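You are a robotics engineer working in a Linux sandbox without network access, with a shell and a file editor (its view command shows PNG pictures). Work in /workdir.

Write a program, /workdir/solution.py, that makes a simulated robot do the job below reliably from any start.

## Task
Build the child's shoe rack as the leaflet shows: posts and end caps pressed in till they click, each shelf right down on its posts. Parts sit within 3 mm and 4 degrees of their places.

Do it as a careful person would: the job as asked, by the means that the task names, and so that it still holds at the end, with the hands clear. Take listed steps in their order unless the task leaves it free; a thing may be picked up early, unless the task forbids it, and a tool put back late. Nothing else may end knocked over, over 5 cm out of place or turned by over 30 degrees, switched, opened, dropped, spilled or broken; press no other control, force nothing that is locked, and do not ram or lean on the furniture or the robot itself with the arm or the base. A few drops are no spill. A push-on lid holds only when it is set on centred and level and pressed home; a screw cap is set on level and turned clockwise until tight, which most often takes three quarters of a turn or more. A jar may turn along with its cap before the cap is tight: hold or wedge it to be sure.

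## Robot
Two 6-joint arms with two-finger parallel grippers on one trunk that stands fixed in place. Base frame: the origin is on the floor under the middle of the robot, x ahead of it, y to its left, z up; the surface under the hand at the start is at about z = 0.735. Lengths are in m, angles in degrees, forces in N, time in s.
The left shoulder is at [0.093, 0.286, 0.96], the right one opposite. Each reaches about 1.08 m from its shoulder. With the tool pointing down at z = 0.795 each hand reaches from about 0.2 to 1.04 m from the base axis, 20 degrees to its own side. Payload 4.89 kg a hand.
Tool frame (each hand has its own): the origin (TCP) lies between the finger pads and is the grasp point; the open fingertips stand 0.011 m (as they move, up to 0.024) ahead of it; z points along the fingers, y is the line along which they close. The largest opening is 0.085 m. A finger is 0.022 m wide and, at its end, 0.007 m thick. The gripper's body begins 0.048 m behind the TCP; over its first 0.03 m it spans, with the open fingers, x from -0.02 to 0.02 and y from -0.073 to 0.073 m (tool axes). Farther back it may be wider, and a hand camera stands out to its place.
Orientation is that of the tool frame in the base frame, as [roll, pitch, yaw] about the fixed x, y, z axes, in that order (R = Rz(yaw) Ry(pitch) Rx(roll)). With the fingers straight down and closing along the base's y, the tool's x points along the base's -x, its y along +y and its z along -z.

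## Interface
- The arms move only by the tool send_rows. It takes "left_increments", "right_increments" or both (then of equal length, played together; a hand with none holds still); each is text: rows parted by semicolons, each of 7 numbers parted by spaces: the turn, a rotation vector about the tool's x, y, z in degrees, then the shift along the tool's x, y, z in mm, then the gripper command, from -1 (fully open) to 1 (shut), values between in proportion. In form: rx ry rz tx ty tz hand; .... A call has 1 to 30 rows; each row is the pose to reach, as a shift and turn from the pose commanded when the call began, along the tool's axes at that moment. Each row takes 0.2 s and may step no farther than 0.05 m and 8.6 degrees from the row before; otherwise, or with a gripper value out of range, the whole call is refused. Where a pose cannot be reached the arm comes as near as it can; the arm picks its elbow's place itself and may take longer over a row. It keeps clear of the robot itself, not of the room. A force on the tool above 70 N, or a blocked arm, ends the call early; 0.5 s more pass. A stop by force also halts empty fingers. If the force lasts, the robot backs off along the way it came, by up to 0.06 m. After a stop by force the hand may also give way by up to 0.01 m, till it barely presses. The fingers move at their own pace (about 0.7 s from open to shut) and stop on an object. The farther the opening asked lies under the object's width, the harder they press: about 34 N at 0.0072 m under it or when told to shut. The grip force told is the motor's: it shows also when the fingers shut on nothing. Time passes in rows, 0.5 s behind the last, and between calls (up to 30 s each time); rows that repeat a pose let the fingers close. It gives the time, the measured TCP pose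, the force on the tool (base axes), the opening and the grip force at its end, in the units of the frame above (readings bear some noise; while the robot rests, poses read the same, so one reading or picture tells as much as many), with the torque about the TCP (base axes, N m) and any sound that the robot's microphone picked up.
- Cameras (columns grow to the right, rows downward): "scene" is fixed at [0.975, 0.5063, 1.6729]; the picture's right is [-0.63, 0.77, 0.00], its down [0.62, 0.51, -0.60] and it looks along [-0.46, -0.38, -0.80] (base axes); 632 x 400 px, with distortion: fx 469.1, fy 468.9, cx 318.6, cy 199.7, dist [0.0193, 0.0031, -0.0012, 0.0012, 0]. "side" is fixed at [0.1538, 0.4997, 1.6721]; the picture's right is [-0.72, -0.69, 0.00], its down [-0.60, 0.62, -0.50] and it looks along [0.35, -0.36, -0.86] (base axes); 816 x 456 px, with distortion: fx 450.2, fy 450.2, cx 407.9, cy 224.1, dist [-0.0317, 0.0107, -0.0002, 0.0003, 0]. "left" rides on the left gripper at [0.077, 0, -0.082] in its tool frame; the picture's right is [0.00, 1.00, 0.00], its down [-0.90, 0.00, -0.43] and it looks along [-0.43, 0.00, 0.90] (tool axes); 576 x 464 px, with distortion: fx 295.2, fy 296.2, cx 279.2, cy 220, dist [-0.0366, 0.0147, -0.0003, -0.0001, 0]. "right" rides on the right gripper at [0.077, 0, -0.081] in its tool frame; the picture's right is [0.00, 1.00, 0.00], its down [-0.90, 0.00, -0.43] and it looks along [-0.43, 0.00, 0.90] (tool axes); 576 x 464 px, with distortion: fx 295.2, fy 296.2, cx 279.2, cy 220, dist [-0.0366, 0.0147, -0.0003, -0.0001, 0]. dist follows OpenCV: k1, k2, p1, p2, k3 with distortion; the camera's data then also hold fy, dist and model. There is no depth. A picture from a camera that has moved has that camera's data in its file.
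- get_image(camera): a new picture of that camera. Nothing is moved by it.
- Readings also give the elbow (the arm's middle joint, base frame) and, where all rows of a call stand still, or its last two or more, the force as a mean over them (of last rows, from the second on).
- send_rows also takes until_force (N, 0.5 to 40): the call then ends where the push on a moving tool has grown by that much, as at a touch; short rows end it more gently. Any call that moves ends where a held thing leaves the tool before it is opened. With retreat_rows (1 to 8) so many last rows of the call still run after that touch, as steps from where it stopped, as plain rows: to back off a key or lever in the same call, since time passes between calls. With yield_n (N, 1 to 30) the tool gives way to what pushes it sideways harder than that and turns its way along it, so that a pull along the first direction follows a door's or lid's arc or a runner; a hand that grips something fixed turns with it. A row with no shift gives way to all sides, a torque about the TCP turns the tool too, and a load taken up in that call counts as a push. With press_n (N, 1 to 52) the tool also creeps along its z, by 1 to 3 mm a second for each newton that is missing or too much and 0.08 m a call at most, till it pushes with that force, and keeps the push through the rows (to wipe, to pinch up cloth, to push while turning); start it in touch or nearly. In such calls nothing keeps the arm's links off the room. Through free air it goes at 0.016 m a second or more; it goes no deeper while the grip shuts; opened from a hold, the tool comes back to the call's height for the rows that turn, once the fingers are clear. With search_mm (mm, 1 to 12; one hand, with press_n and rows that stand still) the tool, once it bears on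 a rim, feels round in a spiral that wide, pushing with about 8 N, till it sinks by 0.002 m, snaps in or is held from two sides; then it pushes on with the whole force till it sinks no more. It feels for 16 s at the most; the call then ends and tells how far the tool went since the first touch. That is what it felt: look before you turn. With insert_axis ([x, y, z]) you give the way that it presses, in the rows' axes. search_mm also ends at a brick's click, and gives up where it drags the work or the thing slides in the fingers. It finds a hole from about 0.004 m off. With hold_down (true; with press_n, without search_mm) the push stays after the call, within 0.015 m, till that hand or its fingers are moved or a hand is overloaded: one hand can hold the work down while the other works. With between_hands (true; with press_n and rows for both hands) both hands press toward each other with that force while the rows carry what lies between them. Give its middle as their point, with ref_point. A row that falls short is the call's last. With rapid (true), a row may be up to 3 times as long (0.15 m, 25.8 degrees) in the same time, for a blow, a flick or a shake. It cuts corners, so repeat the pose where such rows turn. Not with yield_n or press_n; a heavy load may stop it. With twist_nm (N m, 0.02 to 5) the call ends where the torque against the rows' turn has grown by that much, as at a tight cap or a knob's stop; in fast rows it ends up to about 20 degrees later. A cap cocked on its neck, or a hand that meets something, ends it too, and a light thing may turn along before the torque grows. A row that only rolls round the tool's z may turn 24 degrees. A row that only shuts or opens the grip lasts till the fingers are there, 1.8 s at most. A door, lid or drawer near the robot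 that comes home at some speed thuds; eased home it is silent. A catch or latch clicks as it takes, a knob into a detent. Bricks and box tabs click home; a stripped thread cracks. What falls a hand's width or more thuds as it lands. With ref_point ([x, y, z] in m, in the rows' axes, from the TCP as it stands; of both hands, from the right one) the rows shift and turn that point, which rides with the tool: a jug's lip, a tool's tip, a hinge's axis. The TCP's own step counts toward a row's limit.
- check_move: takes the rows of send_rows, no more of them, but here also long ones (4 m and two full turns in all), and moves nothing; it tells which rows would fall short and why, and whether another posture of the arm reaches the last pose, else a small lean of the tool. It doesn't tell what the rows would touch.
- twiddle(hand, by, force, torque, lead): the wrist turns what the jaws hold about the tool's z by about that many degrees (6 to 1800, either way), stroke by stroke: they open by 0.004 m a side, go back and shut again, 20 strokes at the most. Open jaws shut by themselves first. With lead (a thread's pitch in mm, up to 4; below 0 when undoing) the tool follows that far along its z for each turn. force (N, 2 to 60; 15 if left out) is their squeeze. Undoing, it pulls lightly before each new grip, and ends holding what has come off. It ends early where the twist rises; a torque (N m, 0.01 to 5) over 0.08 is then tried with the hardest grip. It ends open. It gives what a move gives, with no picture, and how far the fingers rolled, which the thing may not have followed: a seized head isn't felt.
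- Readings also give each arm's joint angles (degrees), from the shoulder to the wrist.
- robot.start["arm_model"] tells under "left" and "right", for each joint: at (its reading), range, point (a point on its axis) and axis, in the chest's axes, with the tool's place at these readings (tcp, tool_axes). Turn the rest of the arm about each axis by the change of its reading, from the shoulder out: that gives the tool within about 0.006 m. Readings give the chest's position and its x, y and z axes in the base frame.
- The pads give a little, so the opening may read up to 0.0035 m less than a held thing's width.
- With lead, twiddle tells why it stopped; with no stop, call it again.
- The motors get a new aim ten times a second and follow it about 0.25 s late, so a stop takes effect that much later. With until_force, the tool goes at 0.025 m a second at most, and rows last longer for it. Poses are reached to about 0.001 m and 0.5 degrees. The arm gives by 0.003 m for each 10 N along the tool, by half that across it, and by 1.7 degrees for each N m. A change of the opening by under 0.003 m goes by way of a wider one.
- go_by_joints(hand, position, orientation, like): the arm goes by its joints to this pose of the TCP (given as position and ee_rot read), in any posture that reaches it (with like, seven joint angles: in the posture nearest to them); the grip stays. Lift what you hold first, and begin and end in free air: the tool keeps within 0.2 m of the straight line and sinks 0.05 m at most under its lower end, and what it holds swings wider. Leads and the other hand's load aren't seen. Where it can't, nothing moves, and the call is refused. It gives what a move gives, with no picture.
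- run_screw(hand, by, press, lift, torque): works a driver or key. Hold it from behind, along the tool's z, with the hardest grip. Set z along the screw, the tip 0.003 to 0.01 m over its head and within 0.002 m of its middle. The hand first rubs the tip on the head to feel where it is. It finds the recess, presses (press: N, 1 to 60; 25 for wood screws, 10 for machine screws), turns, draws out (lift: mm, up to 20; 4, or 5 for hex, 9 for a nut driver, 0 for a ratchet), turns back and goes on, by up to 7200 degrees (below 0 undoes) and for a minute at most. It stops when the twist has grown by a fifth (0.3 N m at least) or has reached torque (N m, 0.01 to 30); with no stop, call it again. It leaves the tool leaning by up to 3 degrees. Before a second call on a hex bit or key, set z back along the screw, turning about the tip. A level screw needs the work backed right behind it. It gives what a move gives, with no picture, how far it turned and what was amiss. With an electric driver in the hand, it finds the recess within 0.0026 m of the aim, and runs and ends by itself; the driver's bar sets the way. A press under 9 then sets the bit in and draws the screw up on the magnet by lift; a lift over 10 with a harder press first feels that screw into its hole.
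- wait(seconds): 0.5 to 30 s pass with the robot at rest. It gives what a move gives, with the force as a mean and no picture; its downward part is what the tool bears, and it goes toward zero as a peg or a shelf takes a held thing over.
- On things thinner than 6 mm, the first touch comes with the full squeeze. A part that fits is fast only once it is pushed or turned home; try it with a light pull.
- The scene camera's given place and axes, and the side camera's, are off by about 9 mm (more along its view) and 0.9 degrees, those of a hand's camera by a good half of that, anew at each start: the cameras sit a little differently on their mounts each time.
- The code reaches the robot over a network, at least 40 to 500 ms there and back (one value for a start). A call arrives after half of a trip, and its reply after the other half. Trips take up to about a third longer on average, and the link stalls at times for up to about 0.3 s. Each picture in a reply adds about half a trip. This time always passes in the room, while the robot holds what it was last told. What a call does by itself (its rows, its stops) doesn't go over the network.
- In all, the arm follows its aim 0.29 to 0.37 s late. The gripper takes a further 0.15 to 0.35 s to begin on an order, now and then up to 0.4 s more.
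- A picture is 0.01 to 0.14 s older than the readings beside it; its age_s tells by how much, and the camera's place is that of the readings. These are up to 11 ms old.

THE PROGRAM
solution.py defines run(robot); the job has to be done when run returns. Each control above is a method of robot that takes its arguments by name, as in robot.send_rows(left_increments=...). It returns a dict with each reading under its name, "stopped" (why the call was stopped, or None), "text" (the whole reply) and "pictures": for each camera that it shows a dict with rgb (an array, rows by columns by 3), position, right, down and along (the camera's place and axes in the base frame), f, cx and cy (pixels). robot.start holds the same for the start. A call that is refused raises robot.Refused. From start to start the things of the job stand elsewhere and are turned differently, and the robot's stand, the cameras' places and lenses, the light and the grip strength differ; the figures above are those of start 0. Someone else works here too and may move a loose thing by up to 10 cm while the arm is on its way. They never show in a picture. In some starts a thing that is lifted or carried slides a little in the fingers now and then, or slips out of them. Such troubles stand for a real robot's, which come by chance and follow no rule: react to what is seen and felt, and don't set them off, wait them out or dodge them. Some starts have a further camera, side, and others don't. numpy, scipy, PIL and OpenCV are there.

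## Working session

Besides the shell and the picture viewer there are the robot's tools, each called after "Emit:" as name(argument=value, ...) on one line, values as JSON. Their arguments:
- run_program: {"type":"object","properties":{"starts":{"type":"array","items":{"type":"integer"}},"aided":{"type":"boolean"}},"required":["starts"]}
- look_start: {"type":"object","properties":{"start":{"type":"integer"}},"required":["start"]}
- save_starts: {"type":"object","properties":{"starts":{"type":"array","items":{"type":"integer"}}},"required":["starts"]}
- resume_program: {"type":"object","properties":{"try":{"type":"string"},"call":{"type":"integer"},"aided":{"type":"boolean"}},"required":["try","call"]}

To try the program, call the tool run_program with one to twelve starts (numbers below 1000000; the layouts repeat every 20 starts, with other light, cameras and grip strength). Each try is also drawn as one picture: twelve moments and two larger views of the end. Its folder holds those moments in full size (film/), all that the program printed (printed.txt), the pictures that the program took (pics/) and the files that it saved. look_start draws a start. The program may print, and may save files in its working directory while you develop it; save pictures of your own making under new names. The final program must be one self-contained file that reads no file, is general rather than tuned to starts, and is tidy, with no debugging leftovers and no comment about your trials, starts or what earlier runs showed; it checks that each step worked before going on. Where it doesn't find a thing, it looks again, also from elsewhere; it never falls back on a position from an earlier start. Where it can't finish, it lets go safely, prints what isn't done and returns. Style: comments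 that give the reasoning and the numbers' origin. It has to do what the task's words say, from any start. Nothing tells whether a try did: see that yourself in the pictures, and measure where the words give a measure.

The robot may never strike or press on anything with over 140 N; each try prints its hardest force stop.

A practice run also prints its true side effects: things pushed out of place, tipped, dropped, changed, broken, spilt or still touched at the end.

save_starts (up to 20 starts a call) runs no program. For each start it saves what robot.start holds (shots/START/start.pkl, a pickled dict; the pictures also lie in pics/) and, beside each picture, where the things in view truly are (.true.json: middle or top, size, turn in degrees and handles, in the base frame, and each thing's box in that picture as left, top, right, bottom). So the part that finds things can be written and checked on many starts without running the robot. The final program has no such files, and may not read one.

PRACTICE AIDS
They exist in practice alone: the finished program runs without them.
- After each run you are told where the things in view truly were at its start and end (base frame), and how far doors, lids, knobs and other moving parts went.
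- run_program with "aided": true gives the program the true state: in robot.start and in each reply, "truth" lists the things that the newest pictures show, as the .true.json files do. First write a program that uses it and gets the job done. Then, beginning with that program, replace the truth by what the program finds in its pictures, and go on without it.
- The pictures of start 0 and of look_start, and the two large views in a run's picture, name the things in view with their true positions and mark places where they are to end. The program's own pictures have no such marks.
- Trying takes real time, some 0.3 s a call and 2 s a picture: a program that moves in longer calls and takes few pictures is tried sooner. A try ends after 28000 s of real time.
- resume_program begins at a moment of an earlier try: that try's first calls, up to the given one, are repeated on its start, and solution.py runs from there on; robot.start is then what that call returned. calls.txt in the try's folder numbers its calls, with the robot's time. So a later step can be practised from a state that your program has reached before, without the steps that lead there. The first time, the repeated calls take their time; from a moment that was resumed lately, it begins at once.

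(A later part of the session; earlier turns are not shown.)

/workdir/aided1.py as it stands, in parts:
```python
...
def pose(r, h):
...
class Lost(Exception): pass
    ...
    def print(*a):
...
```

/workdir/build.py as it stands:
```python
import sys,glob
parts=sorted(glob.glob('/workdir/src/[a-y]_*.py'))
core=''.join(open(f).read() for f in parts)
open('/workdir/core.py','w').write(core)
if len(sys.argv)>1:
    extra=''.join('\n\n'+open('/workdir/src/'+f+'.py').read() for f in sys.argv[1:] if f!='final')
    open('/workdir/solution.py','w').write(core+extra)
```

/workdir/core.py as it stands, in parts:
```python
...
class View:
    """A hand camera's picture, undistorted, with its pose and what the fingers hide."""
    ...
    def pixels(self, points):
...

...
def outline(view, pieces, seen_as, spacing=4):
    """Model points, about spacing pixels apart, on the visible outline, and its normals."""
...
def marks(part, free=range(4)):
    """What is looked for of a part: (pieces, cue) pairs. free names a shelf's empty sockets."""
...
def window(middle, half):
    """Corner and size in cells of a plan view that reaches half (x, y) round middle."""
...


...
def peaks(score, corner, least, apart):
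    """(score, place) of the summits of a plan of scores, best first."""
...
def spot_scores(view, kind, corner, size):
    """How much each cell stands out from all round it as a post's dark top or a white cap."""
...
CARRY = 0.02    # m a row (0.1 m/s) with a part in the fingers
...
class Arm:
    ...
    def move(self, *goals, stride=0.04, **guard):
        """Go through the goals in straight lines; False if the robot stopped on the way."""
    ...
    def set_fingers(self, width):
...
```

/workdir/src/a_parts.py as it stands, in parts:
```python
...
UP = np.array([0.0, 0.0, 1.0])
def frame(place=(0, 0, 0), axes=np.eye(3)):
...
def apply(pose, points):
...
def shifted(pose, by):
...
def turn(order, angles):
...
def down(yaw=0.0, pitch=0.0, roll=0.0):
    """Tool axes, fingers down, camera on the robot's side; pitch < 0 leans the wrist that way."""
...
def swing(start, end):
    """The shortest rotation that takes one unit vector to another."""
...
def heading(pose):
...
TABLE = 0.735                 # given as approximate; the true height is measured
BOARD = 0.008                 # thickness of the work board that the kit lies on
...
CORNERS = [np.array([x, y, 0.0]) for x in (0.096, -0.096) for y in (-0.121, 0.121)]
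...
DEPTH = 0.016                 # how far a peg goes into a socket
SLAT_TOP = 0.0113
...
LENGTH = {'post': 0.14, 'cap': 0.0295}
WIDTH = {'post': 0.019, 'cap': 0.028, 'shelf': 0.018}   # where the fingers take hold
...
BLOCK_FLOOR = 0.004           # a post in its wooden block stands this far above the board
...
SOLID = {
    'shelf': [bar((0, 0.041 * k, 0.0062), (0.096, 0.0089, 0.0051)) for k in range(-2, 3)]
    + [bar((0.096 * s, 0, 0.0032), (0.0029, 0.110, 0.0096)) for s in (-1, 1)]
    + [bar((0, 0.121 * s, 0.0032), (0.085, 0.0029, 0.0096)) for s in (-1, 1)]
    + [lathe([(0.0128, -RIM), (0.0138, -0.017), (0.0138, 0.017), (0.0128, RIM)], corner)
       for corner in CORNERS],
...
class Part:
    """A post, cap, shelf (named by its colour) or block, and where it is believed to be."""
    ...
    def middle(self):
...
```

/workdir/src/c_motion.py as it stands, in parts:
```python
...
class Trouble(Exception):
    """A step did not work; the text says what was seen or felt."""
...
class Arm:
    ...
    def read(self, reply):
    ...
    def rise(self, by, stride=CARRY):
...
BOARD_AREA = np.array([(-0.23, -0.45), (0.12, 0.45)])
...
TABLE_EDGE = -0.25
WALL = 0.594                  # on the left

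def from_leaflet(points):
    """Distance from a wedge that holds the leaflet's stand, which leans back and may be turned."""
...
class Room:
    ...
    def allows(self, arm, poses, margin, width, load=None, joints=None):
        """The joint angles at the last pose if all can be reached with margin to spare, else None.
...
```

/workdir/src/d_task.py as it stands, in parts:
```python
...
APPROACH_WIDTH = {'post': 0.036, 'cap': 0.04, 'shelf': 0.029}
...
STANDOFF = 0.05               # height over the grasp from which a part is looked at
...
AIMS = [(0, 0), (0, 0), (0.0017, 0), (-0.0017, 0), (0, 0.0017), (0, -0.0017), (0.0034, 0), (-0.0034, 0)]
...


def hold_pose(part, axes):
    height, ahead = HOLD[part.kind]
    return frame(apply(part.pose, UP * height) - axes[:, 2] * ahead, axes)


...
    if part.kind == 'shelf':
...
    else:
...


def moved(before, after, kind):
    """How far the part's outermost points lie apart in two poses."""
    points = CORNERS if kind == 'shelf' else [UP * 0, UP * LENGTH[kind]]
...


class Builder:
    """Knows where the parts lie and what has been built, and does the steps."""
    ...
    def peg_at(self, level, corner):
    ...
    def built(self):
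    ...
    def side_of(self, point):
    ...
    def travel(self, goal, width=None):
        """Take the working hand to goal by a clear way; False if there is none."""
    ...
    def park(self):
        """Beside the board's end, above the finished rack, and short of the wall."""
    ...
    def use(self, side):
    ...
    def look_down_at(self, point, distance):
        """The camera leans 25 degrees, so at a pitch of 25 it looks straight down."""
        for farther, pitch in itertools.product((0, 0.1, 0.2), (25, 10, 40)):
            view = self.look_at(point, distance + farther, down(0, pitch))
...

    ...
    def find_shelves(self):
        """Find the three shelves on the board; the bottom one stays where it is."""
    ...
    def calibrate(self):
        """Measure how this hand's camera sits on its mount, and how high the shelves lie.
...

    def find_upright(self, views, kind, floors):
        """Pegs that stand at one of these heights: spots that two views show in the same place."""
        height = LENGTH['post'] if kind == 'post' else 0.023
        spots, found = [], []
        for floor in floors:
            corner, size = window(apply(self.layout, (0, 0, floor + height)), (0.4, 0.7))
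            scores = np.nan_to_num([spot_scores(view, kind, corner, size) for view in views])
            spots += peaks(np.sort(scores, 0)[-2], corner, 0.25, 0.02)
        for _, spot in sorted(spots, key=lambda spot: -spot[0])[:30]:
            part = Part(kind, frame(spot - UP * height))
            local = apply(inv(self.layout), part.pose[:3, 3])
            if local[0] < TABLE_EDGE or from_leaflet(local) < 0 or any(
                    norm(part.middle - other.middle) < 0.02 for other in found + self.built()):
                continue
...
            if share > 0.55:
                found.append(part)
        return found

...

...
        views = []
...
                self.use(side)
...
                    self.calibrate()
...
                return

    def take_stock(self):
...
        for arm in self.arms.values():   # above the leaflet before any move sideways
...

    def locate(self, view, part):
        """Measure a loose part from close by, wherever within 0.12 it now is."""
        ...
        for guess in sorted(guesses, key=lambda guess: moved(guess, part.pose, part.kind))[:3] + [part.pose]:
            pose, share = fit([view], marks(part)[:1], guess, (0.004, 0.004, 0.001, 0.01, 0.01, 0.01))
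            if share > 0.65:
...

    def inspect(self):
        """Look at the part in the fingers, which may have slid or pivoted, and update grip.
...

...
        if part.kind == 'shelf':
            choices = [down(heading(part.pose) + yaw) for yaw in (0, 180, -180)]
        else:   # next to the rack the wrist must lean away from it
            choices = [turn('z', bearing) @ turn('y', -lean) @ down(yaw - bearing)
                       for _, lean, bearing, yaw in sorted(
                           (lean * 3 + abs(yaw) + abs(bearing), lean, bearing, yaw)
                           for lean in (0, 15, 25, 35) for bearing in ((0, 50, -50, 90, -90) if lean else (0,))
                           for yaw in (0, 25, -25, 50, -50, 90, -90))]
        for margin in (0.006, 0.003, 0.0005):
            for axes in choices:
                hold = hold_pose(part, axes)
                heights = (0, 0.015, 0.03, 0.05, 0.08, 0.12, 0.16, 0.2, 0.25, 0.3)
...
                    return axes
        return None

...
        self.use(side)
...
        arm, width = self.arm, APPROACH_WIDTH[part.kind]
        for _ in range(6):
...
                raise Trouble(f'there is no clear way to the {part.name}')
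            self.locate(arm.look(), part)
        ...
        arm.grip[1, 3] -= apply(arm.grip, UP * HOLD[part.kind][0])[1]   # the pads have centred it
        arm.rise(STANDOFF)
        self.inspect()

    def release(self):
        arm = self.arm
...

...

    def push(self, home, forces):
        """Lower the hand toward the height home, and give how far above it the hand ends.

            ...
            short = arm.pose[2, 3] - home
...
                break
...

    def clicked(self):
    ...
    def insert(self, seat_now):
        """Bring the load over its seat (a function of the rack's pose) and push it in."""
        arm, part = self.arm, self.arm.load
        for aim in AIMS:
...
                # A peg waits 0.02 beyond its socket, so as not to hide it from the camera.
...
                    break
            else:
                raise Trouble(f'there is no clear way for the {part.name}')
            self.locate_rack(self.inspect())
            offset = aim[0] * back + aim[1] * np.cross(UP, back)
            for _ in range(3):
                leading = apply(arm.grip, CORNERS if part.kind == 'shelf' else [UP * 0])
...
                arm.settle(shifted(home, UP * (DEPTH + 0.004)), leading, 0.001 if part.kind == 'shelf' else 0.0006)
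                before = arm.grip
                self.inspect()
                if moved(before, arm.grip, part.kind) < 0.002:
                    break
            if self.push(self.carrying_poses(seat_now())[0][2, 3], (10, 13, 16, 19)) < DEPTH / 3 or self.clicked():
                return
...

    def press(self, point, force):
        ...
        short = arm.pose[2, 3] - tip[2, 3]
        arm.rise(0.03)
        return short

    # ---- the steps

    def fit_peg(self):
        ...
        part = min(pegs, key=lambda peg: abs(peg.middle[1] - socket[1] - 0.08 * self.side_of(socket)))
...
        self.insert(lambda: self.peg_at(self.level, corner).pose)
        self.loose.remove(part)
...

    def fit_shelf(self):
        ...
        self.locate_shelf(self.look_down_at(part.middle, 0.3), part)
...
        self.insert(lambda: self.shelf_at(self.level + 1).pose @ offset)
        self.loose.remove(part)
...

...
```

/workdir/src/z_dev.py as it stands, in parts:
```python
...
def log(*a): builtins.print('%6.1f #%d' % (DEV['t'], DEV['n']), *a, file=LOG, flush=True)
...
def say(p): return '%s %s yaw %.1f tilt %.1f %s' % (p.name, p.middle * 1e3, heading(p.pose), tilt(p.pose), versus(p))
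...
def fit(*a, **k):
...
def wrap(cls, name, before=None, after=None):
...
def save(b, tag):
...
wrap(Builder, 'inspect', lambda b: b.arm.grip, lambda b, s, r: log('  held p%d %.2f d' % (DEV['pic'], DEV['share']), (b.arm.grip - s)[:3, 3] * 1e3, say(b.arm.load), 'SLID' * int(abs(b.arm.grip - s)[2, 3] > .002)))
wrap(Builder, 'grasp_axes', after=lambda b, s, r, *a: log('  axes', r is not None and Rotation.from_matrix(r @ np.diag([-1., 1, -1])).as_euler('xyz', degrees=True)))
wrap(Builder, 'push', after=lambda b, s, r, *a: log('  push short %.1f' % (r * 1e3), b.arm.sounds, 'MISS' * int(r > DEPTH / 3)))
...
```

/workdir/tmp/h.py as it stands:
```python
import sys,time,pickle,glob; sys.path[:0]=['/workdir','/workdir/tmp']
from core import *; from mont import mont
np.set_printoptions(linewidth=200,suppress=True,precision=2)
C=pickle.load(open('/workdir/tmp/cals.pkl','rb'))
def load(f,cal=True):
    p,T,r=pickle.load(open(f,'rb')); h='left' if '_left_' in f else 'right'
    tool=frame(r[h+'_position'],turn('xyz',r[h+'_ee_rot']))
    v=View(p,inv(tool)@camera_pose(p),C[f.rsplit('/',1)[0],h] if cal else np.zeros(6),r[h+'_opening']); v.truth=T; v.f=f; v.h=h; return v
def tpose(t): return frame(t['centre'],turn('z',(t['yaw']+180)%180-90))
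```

```bash
cd /workdir
python3 - <<'E'
import re
f='/workdir/src/d_task.py'; s=open(f).read()

# ---- lookouts / search
a=s.index("    def survey(self):"); b=s.index("    def locate(self, view, part):")
s=s[:a]+'''    def find_upright(self, views, kind, floors):
        """Pegs that stand at one of these heights: spots that two views show in the same place."""
        height = LENGTH['post'] if kind == 'post' else 0.023
        spots, found = [], []
        for floor in floors:
            corner, size = window(apply(self.layout, (0, 0, floor + height)), (0.4, 0.7))
            scores = np.nan_to_num([spot_scores(view, kind, corner, size) for view in views])
            spots += peaks(np.sort(scores, 0)[-2], corner, 0.25, 0.02)
        for _, spot in sorted(spots, key=lambda spot: -spot[0])[:30]:
            part = Part(kind, frame(spot - UP * height))
            local = apply(inv(self.layout), part.pose[:3, 3])
            if local[0] < TABLE_EDGE or from_leaflet(local) < 0 or any(
                    norm(part.middle - other.middle) < 0.02 for other in found + self.built()):
                continue
            part.pose, share = fit(views, marks(part)[:1], part.pose, (0.003, 0.003, 0.0003, 0.01, 0.01, 0.01), reaches=(3, 2))
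            if share > 0.55:
                found.append(part)
        return found

    def missing(self, kind):
        """How many posts or caps are neither in the rack nor known to lie somewhere."""
        return COUNT[kind] - sum(part.kind == kind for part in self.built() + self.loose)

    def search(self):
        """Look over the table, with one hand and then the other, till every peg is found."""
        views = []
        for lookouts in LOOKOUTS:
            for side in (self.arm.side, -self.arm.side):
                self.use(side)
                if not self.arm.camera_error.any():
                    self.calibrate()
                views += [self.look_down_at(apply(self.layout, (x, y * side, 0)), 0.52) for x, y in lookouts]
            self.loose = [part for part in self.loose if part.kind == 'shelf']
            self.loose += self.find_upright(views, 'post', [BOARD + BLOCK_FLOOR])[:self.missing('post')]
            self.loose += self.find_upright(views, 'cap', [BOARD])[:self.missing('cap')]
            if not any(map(self.missing, COUNT)):
                return

    def take_stock(self):
        """Find every part of the kit, and from the posts the blocks that they stand in."""
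        for arm in self.arms.values():   # above the leaflet before any move sideways
            arm.rise(max(0, TABLE + 0.42 - arm.pose[2, 3]), 0.04)
        self.arm = self.arms[-1]
        self.use(1)
        self.find_shelves()
        self.search()
        if self.missing('post'):
            raise Trouble('not all posts were found')
        feet = np.array(sorted((part.pose[:3, 3] for part in self.loose if part.kind == 'post'), key=lambda foot: foot[1]))
        row = feet[-1] - feet[0]
        axes = turn('z', np.degrees(np.arctan2(-row[0], row[1])))
        self.blocks = [Part('block', frame(four.mean(0) - UP * BLOCK_FLOOR, axes)) for four in (feet[:4], feet[4:])]
        # Unlike the shelves, the blocks cannot have been moved: they tell best where the board is.
        self.layout = frame((*(feet.mean(0) - axes[:, 0] * BLOCKS_AHEAD)[:2], self.layout[2, 3]), axes)

'''+s[b:]

s=s.replace('''

def hold_pose(part, axes):''','''# Places (x, y) over the left half of the board to look from, round by round. The fingertips
# hide what lies ahead of the camera, so the first two are beyond the posts.
LOOKOUTS = [((0.06, 0.08), (0.1, 0.27)), ((-0.14, 0.3), (-0.14, 0.06)), ((-0.04, 0.38), (0.16, 0.15))]
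SPINS = (0, 30, -30, 60, -60, 90, -90)   # how a held peg may be turned about its axis


def hold_pose(part, axes):''',1)

# ---- grasp planning with the seat
a=s.index("    def grasp_axes(self, part):"); b=s.index("    def pick(self, part):")
s=s[:a]+'''    def grasp_axes(self, part, seat):
        """The least turned and tipped hand that can come straight down on a part and take it to seat."""
        arm, room, width = self.arm, self.room(part), APPROACH_WIDTH[part.kind]
        if part.kind == 'shelf':
            choices = [down(heading(part.pose) + yaw) for yaw in (0, 180, -180)]
        else:   # next to the rack the wrist must lean away from it
            choices = [turn('z', bearing) @ turn('y', -lean) @ down(yaw - bearing)
                       for _, lean, bearing, yaw in sorted(
                           (lean * 3 + abs(yaw) + abs(bearing), lean, bearing, yaw)
                           for lean in (0, 15, 25, 35) for bearing in ((0, 50, -50, 90, -90) if lean else (0,))
                           for yaw in (0, 25, -25, 50, -50, 90, -90))]
        for margin in (0.006, 0.003, 0.0005):
            for axes in choices:
                hold = hold_pose(part, axes)
                heights = (0, 0.015, 0.03, 0.05, 0.08, 0.12, 0.16, 0.2, 0.25, 0.3)
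                joints = room.allows(arm, [shifted(hold, UP * h) for h in heights],
                                     margin if part.kind == 'cap' else margin / 2, width)
                if joints is not None and any(
                        room.allows(arm, [end, shifted(end, UP * 0.06)], 0, width, joints=joints) is not None
                        for end in carrying_poses(part, hold, seat)):
                    return axes
        return None

'''+s[b:]
s=s.replace('''    def pick(self, part):
        """Grasp a part once two looks in a row have shown it in the same place."""
        arm, width = self.arm, APPROACH_WIDTH[part.kind]
        for _ in range(6):
            axes, before = self.grasp_axes(part), part.pose
            if not self.travel(shifted(hold_pose(part, axes), UP * STANDOFF), width):
''','''    def pick(self, part, seat, side):
        """Grasp a part, by choice with the hand on this side, once two looks have shown it in the same place."""
        self.use(side)
        if self.grasp_axes(part, seat) is None:
            self.use(-side)
        arm, width = self.arm, APPROACH_WIDTH[part.kind]
        for _ in range(6):
            axes, before = self.grasp_axes(part, seat), part.pose
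            if axes is None or not self.travel(shifted(hold_pose(part, axes), UP * STANDOFF), width):
''')
s=s.replace("        arm.rise(0.03)\n        self.inspect()\n\n    def release","        arm.rise(STANDOFF)\n        self.inspect()\n\n    def release")

a=s.index("    def carrying_pose(self, seat):"); b=s.index("    def push(self, home, forces):")
s=s[:a]+'''    def carrying_poses(self, seat):
        self.arm.load.pose = self.arm.pose @ self.arm.grip
        return carrying_poses(self.arm.load, self.arm.pose, seat)

'''+s[b:]
s=s.replace('''def moved(before, after, kind):''','''def carrying_poses(part, hand, seat):
    """Poses, the least turned first, in which a hand that now holds part would have it at seat."""
    if part.kind == 'shelf':
        ends = [seat @ frame(axes=turn('z', 180 * (part.pose[:3, 0] @ seat[:3, 0] < 0)))]
    else:
        ends = [frame(seat[:3, 3], turn('z', spin) @ swing(part.pose[:3, 2], UP) @ part.pose[:3, :3]) for spin in SPINS]
    return [end @ inv(part.pose) @ hand for end in ends]


def moved(before, after, kind):''',1)
s=s.replace('''        leading = apply(arm.grip, CORNERS if part.kind == 'shelf' else [UP * 0])
        for aim in AIMS:
            # A peg waits 0.02 beyond its socket, so as not to hide it from the camera.
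            hover = shifted(self.carrying_pose(seat_now()), UP * (DEPTH + 0.028))
            back = np.r_[hover[:2, 0], 0] / norm(hover[:2, 0])
            if not self.travel(shifted(hover, -0.02 * back * (part.kind != 'shelf'))):
                raise Trouble(f'there is no clear way for the {part.name}')
''','''        for aim in AIMS:
            for home in self.carrying_poses(seat_now()):
                # A peg waits 0.02 beyond its socket, so as not to hide it from the camera.
                back = np.r_[home[:2, 0], 0] / norm(home[:2, 0])
                if self.room().allows(arm, [home], 0, arm.opening) is not None and self.travel(
                        shifted(home, UP * (DEPTH + 0.028) - 0.02 * back * (part.kind != 'shelf'))):
                    break
            else:
                raise Trouble(f'there is no clear way for the {part.name}')
''')
s=s.replace("home = shifted(self.carrying_pose(seat_now()), offset)","home = shifted(self.carrying_poses(seat_now())[0], offset)")
s=s.replace("self.push(self.carrying_pose(seat_now())[2, 3]","self.push(self.carrying_poses(seat_now())[0][2, 3]")
s=s.replace('''        self.use(self.side_of(socket + part.middle - self.layout[:3, 3]))
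        self.pick(part)
''','''        self.pick(part, self.peg_at(self.level, corner).pose, self.side_of(socket + part.middle - self.layout[:3, 3]))
''')
s=s.replace("        self.pick(part)\n        self.insert(lambda: self.shelf_at","        self.pick(part, seat, self.arm.side)\n        self.insert(lambda: self.shelf_at")
s=s.replace("            if self.clicked() or (count and short > DEPTH / 2 and before - arm.pose[2, 3] < 0.001):",
"            if self.clicked() or (count and not 0.001 < short < DEPTH / 2 and before - arm.pose[2, 3] < 0.001):")
s=s.replace("(0.004, 0.004, 0.0005, 0.01, 0.01, 0.01))","(0.004, 0.004, 0.001, 0.01, 0.01, 0.01))")
open(f,'w').write(s)
f='/workdir/src/a_parts.py'; s=open(f).read()
s=s.replace("LENGTH = {'post'","COUNT = {'post': 8, 'cap': 4}\nLENGTH = {'post'")
open(f,'w').write(s)
f='/workdir/src/c_motion.py'; s=open(f).read()
s=s.replace("TABLE_EDGE = -0.25\n","BLOCKS_AHEAD = 0.073\nTABLE_EDGE = -0.25\n")
open(f,'w').write(s)
f='/workdir/src/z_dev.py'; s=open(f).read()
s=s.replace("after=lambda b, s, r, *a: log('  axes',","after=lambda b, s, r, *a: log('  axes', r is not None and")
s=s.replace("wrap(Builder, 'take_stock', after=lambda b, s, r, *a: [log('  ', say(p)) for p in b.built() + b.loose + b.blocks])\n","")
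open(f,'w').write(s)
E
python3 build.py z_dev && python3 -c "import core"
```

```text
(no output)
```

Emit:
run_program(starts=[0,1], aided=true)

```text
start 0: the program ran to its end; ended at 292 s after 220 calls; force stops 0; side effects: none; picture: runs/015_start0/film.png
truly, at the start (base frame, m): blue rack shelf middle [0.602, 0.092, 0.761], turned -90.0 degrees; yellow rack shelf middle [0.497, 0.395, 0.761], turned -90.0 degrees; red rack shelf middle [0.497, -0.211, 0.761], turned -90.0 degrees; steel post middle [0.675, 0.455, 0.817], turned -90.0 degrees; steel post middle [0.675, 0.403, 0.817], turned -90.0 degrees; steel post middle [0.675, 0.351, 0.817], turned -90.0 degrees; steel post middle [0.675, 0.299, 0.817], turned -90.0 degrees; steel post middle [0.675, -0.115, 0.817], turned -90.0 degrees; steel post middle [0.675, -0.167, 0.817], turned -90.0 degrees; steel post middle [0.675, -0.219, 0.817], turned -90.0 degrees; steel post middle [0.675, -0.271, 0.817], turned -90.0 degrees; end cap middle [0.447, 0.216, 0.758], turned -47.0 degrees; end cap middle [0.427, 0.122, 0.758], turned -90.0 degrees; end cap middle [0.427, 0.062, 0.758], turned -90.0 degrees; end cap middle [0.427, 0.002, 0.758], turned -90.0 degrees; post block middle [0.675, -0.193, 0.754], turned -90.0 degrees
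truly, at the end (base frame, m): blue rack shelf middle [0.599, 0.092, 0.761], turned -90.0 degrees; yellow rack shelf middle [0.599, 0.091, 0.905], turned -90.0 degrees; red rack shelf middle [0.497, -0.211, 0.761], turned -90.0 degrees; steel post middle [0.503, 0.212, 0.977], turned -90.0 degrees; steel post middle [0.695, 0.212, 0.977], turned -90.0 degrees; steel post middle [0.503, 0.212, 0.833], turned -90.0 degrees; steel post middle [0.695, 0.213, 0.833], turned -90.0 degrees; steel post middle [0.695, -0.029, 0.833], turned -90.0 degrees; steel post middle [0.503, -0.03, 0.833], turned -90.0 degrees; steel post middle [0.695, -0.03, 0.977], turned -90.0 degrees; steel post middle [0.503, -0.03, 0.977], turned -90.0 degrees; end cap middle [0.447, 0.216, 0.758], turned -47.0 degrees; end cap middle [0.427, 0.122, 0.758], turned -90.0 degrees; end cap middle [0.427, 0.062, 0.758], turned -90.0 degrees; end cap middle [0.427, 0.002, 0.758], turned -90.0 degrees; beige work board middle [0.547, 0.092, 0.739], turned -90.0 degrees
Not done: no place to look from
220:no place to look from

start 1: the program ran to its end; ended at 195 s after 125 calls; force stops 0; side effects: none; picture: runs/015_start1/film.png
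truly, at the start (base frame, m): blue rack shelf middle [0.502, 0.042, 0.761], turned -90.0 degrees; yellow rack shelf middle [0.397, 0.345, 0.761], turned -90.0 degrees; red rack shelf middle [0.397, -0.261, 0.761], turned -90.0 degrees; steel post middle [0.575, 0.405, 0.817], turned -90.0 degrees; steel post middle [0.575, 0.353, 0.817], turned -90.0 degrees; steel post middle [0.575, 0.301, 0.817], turned -90.0 degrees; steel post middle [0.575, 0.249, 0.817], turned -90.0 degrees; steel post middle [0.575, -0.165, 0.817], turned -90.0 degrees; steel post middle [0.575, -0.217, 0.817], turned -90.0 degrees; steel post middle [0.575, -0.269, 0.817], turned -90.0 degrees; steel post middle [0.575, -0.321, 0.817], turned -90.0 degrees; end cap middle [0.327, 0.132, 0.758], turned -90.0 degrees; end cap middle [0.327, 0.072, 0.758], turned -90.0 degrees; end cap middle [0.337, 0.017, 0.758], turned -108.0 degrees; end cap middle [0.311, -0.089, 0.758], turned 42.0 degrees; post block middle [0.575, 0.327, 0.754], turned -90.0 degrees
truly, at the end (base frame, m): blue rack shelf middle [0.501, 0.043, 0.761], turned -90.0 degrees; yellow rack shelf middle [0.396, 0.341, 0.761], turned -91.0 degrees; red rack shelf middle [0.397, -0.261, 0.761], turned -90.0 degrees; steel post middle [0.575, 0.405, 0.817], turned -90.0 degrees; steel post middle [0.575, 0.353, 0.817], turned -90.0 degrees; steel post middle [0.405, 0.163, 0.833], turned -90.0 degrees; steel post middle [0.597, 0.164, 0.833], turned -90.0 degrees; steel post middle [0.598, -0.078, 0.833], turned -90.0 degrees; steel post middle [0.406, -0.079, 0.833], turned -90.0 degrees; steel post middle [0.575, -0.269, 0.817], turned -90.0 degrees; steel post middle [0.575, -0.321, 0.817], turned -90.0 degrees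; end cap middle [0.327, 0.132, 0.758], turned -90.0 degrees; end cap middle [0.327, 0.072, 0.758], turned -90.0 degrees; end cap middle [0.337, 0.017, 0.758], turned -108.0 degrees; end cap middle [0.311, -0.089, 0.758], turned 42.0 degrees; post block middle [0.575, 0.327, 0.754], turned -90.0 degrees
Not done: the yellow lies badly in the fingers
125:the yellow lies badly in the fingers
```

```bash
cd /workdir && tail -8 runs/015_start0/log.txt | cut -c1-170; echo; tail -12 runs/015_start1/log.txt| cut -c1-170; grep -h "push\|PRESS" runs/015_start*/log.txt | cut -c8-60 | tr '\n' ';'; ls runs/015_start1/pics | tail -4; ls runs/015_start0/*.pkl | grep "/s" | tail -1
```

```text
 283.4 #214   rack p67 0.85 d [ 0.1  0.1 -0.3] yellow [598.7  91.5 905.3] yaw 0.1 tilt 0.0 vs truth [-0.3  0.5  0.3] tilt 0
 286.2 #216   settle 2 miss 0.2
 286.2 #217   held p68 0.94 d [-0.1  0.   0.3] post [503.2 -29.6 996.8] yaw -0.1 tilt 0.1 vs truth [ 1.2  1.4 -1.2] tilt 1 
 289.3 #218     r [ 503.3  -30.9 1033.8] [1.6, 1.1, 1.9] 0.0189 10 stopped in row snap
 289.3 #218   push short -1.4 snap 
 292.3 #220 == fit_shelf level 1 8
 292.3 #220 !! fit_shelf: no place to look from (pic 68, share 0.94)
 292.3 #220 end cpu 14

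 164.6 #105   held p34 0.99 d [ 0.  -0.2 -0. ] post [405.6 162.5 852.9] yaw 0.1 tilt 0.2 vs truth [ 0.6 -0.5 -0.1] tilt 1 
 168.1 #106     l [404.2 163.4 887.7] [0.9, 0.5, 1.4] 0.0188 10 stopped in row snap
 168.1 #106   push short -0.4 snap 
 171.3 #108 == fit_shelf level 0 4
 173.6 #110   rack p35 0.87 d [0.2 0.5 0.9] blue [501.6  42.7 762.3] yaw 0.2 tilt 0.0 vs truth [ 0.6 -0.3  1.3] tilt 0
 176.9 #112   axes [ 0.   0.  -0.2]
 176.9 #112   axes [ 0.   0.  -0.2]
 180.1 #114   locate p37 0.89 yellow [397.6 345.  762.5] yaw -0.1 tilt 0.0 vs truth [0.6 0.  1.5] tilt 0
 188.0 #120   settle 6 miss 0.6
 188.0 #121   locate p38 0.89 yellow [397.1 345.  762.6] yaw -0.1 tilt 0.0 vs truth [ 0.1 -0.   1.6] tilt 0
 194.8 #125 !! inspect: the yellow lies badly in the fingers (pic 39, share 0.24)
 194.8 #125 end cpu 7
#49   push short -2.0 snap ;#65   push short -1.1 snap ;#82   push short -0.5 snap ;#99   push short -1.3 snap ;#130   push short -0.3  ;#157   push short -0.2 snap ;#174   push short -0.5 snap ;#200   push short -0.4 snap ;#218   push short -1.4 snap ;#53   push short -2.1 snap ;#71   push short -2.0 snap ;#89   push short -1.2 snap ;#106   push short -0.4 snap ;148_left.json
148_left.png
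153_left.json
153_left.png
runs/015_start0/s220.pkl
```

```bash
cd /workdir && cat >> tmp/h.py <<'E'
import os,json
from PIL import Image
def vload(f):
    """new-format dev view: runs/X/vNNN.pkl"""
    d=pickle.load(open(f,'rb')); p=d['pic']; r=os.path.dirname(f)
    if p['rgb'] is None:
        for g in sorted(glob.glob(r+'/pics/*_%s.json'%d['hand']))[1:]:
            pass
        L=sorted(g for g in glob.glob(r+'/pics/*.png') if not os.path.basename(g).startswith('000'))
        g=L[int(f[-7:-4])]; assert d['hand'] in g,(g,len(L)); p['rgb']=np.array(Image.open(g).convert('RGB'))
    else: p['rgb']=cv2.imdecode(p['rgb'],1)
    v=View(p,d['mount'],d['error'],d['opening']); v.truth=d['truth']; v.f=f; v.h=d['hand']; return v
def draw(v,parts=(),col=(0,255,0),s=1):
    im=cv2.resize(np.clip(v.rgb,0,255).astype(np.uint8),None,fx=s,fy=s,interpolation=cv2.INTER_CUBIC)
    for p in parts:
        pts,_=outline(v,SOLID[p.kind],v.eye@p.pose,3)
        for u,w in v.pixels(apply(v.eye@p.pose,pts)):
            x,y=int((u+.5)*s),int((w+.5)*s)
            if 0<=y<im.shape[0] and 0<=x<im.shape[1]: im[y,x]=col
    return im
def grid(ims,cols,f='/workdir/tmp/a.png'):
    h=max(i.shape[0] for i in ims); w=max(i.shape[1] for i in ims); rows=-(-len(ims)//cols); G=np.zeros((rows*h,cols*w,3),np.uint8)
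    for k,i in enumerate(ims): G[k//cols*h:k//cols*h+i.shape[0],k%cols*w:k%cols*w+i.shape[1]]=i if i.ndim==3 else i[...,None]
    Image.fromarray(G).save(f)
E
ls runs/015_start1/pics/*.png | wc -l; ls runs/015_start1/v*.pkl | wc -l
python3 - <<'E'
import sys; sys.path.insert(0,'tmp')
from h import *
V=[vload('runs/015_start1/v%03d.pkl'%k) for k in (38,39)]
for v in V: print([(t['name'],t['centre'],t['yaw'],t['tilt']) for t in v.truth if 'yellow' in t['name']], v.tool[:3,3])
grid([draw(v) for v in V],2)
E
tail -8 runs/015_start1/calls.txt
```

```text
44
40
[('yellow rack shelf', [0.397, 0.345, 0.761], -90.0, 0)] [0.4  0.34 0.81]
[('yellow rack shelf', [0.396, 0.341, 0.761], -91.0, 0)] [0.4  0.34 0.83]
118 185.6 s send_rows
119 186.8 s send_rows
120 188.0 s send_rows
121 188.3 s get_image
122 191.4 s send_rows
123 193.2 s send_rows
124 194.8 s send_rows
125 195.1 s get_image
```

View /workdir/tmp/a.png

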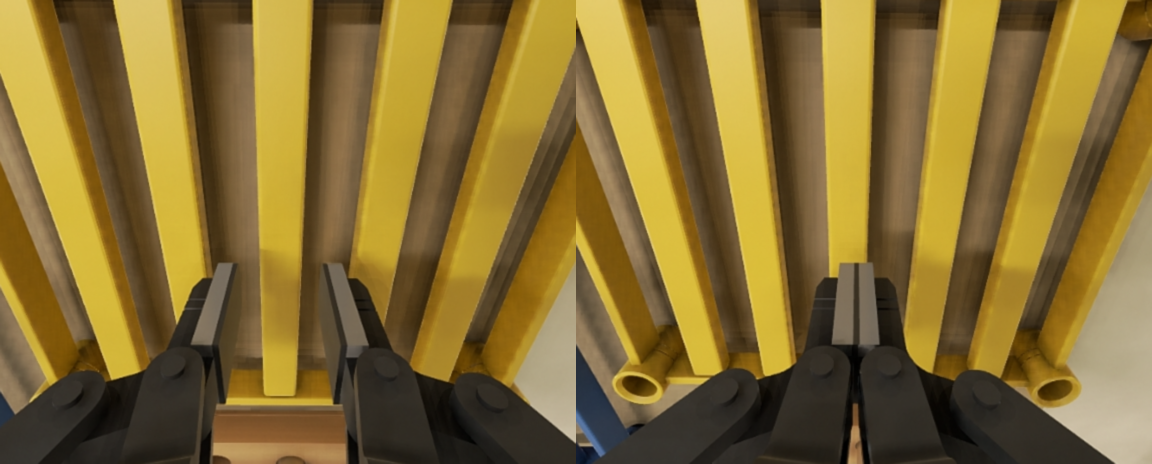

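```bash
cd /workdir && python3 - <<'E'
import sys; sys.path.insert(0,'tmp')
from h import *
fs=sorted(glob.glob('runs/012_start7/*after.pkl')); print(fs)
seen=set()
for f in fs:
    p,T,r=pickle.load(open(f,'rb'))
    for t in T:
        if t['tilt']>5 and str(t['centre']) not in seen: seen.add(str(t['centre'])); print(t)
print(list(r))
V=[load(f) for f in fs[-4:]]
grid([draw(v) for v in V],2)
E
```

```text
['runs/012_start7/034_left_after.pkl', 'runs/012_start7/050_left_after.pkl', 'runs/012_start7/051_left_after.pkl']
{'name': 'steel post', 'centre': [0.478, 0.552, 0.745], 'size': [0.019, 0.019, 0.14], 'yaw': -90.0, 'tilt': 90, 'foot_top_z': [0.731, 0.758]}
{'name': 'end cap', 'centre': [0.389, 0.134, 0.756], 'size': [0.028, 0.028, 0.031], 'yaw': -16.0, 'tilt': 74, 'foot_top_z': [0.735, 0.777]}
['stopped', 'text', 'time_s', 'left_position', 'left_ee_rot', 'left_force', 'left_wrist_torque', 'left_opening', 'left_grasp_force', 'left_joint angles', 'left_elbow', 'right_position', 'right_ee_rot', 'right_force', 'right_wrist_torque', 'right_opening', 'right_grasp_force', 'right_joint angles', 'right_elbow', "left joints allow a turn about the tool's z of", 'chest position', 'chest axes']
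```

View /workdir/tmp/a.png

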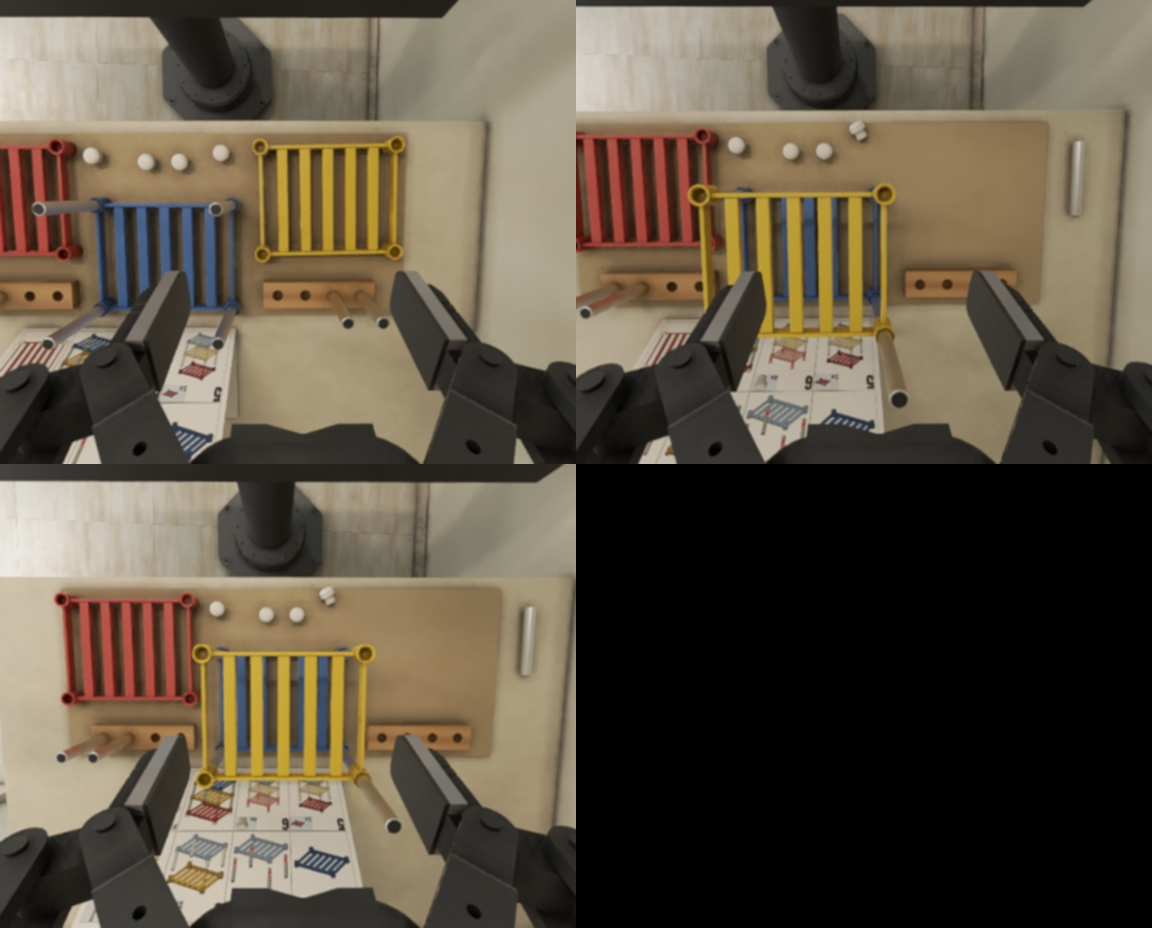

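```bash
cd /workdir && python3 - <<'E'
f='/workdir/src/d_task.py'; s=open(f).read()
s=s.replace("itertools.product((0, 0.1, 0.2), (25, 10, 40))","itertools.product((0, 0.1, 0.2), (25, 10, 0, -10, -20, 40))")
open(f,'w').write(s)
E
cat > src/z_drop.py <<'E'
def build(self):
    self.take_stock(); rng=np.random.default_rng(int(self.rack[0,3]*1e6))
    r=self.robot.get_image(camera='left'); log(list(r), r['text'][:300])
    for side in (self.arm.side,-self.arm.side):
        parts=[p for p in self.loose if p.kind!='shelf' and self.side_of(p.middle)==side]
        parts.sort(key=lambda p:(p.kind=='post',abs(p.middle[1]-self.rack[1,3])))
        for k,part in enumerate(parts):
            try:
                level=2 if part.kind=='cap' else k%2
                seat=self.peg_at(level,(side>0)+2*rng.integers(2)).pose
                self.pick(part,seat,side); a=self.arm
                goal=shifted(self.carrying_poses(seat)[0],UP*.04); up=shifted(a.pose,UP*(goal[2,3]-a.pose[2,3]))
                u=rng.uniform(.2,1) if level else rng.uniform(.5,1)
                if u<.5: g=[shifted(a.pose,(up-a.pose)[:3,3]*2*u)]
                else: g=[up,shifted(up,(goal-up)[:3,3]*(2*u-1)*(1 if part.kind=='post' else .3))]
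                a.move(*g,stride=CARRY); log('drop',part.kind,(a.pose@a.grip)[:3,3]*1e3-self.rack[:3,3]*1e3); a.load=None; self.loose.remove(part); a.set_fingers(.03); a.rise(max(0,1.1-a.pose[2,3]))
            except Trouble as e:
                self.arm.load=None; self.arm.set_fingers(.04); self.arm.rise(.2)
    save(self,'survey')
    for side in (self.arm.side,-self.arm.side):
        self.use(side)
        for x,y in LOOKOUTS[0]+LOOKOUTS[1]+LOOKOUTS[2]: self.look_down_at(apply(self.layout,(x,y*side,0)),.52); log('survey',DEV['pic'])
    self.park()
Builder.build=build
E
python3 build.py z_dev z_drop
```

```text
(no output)
```

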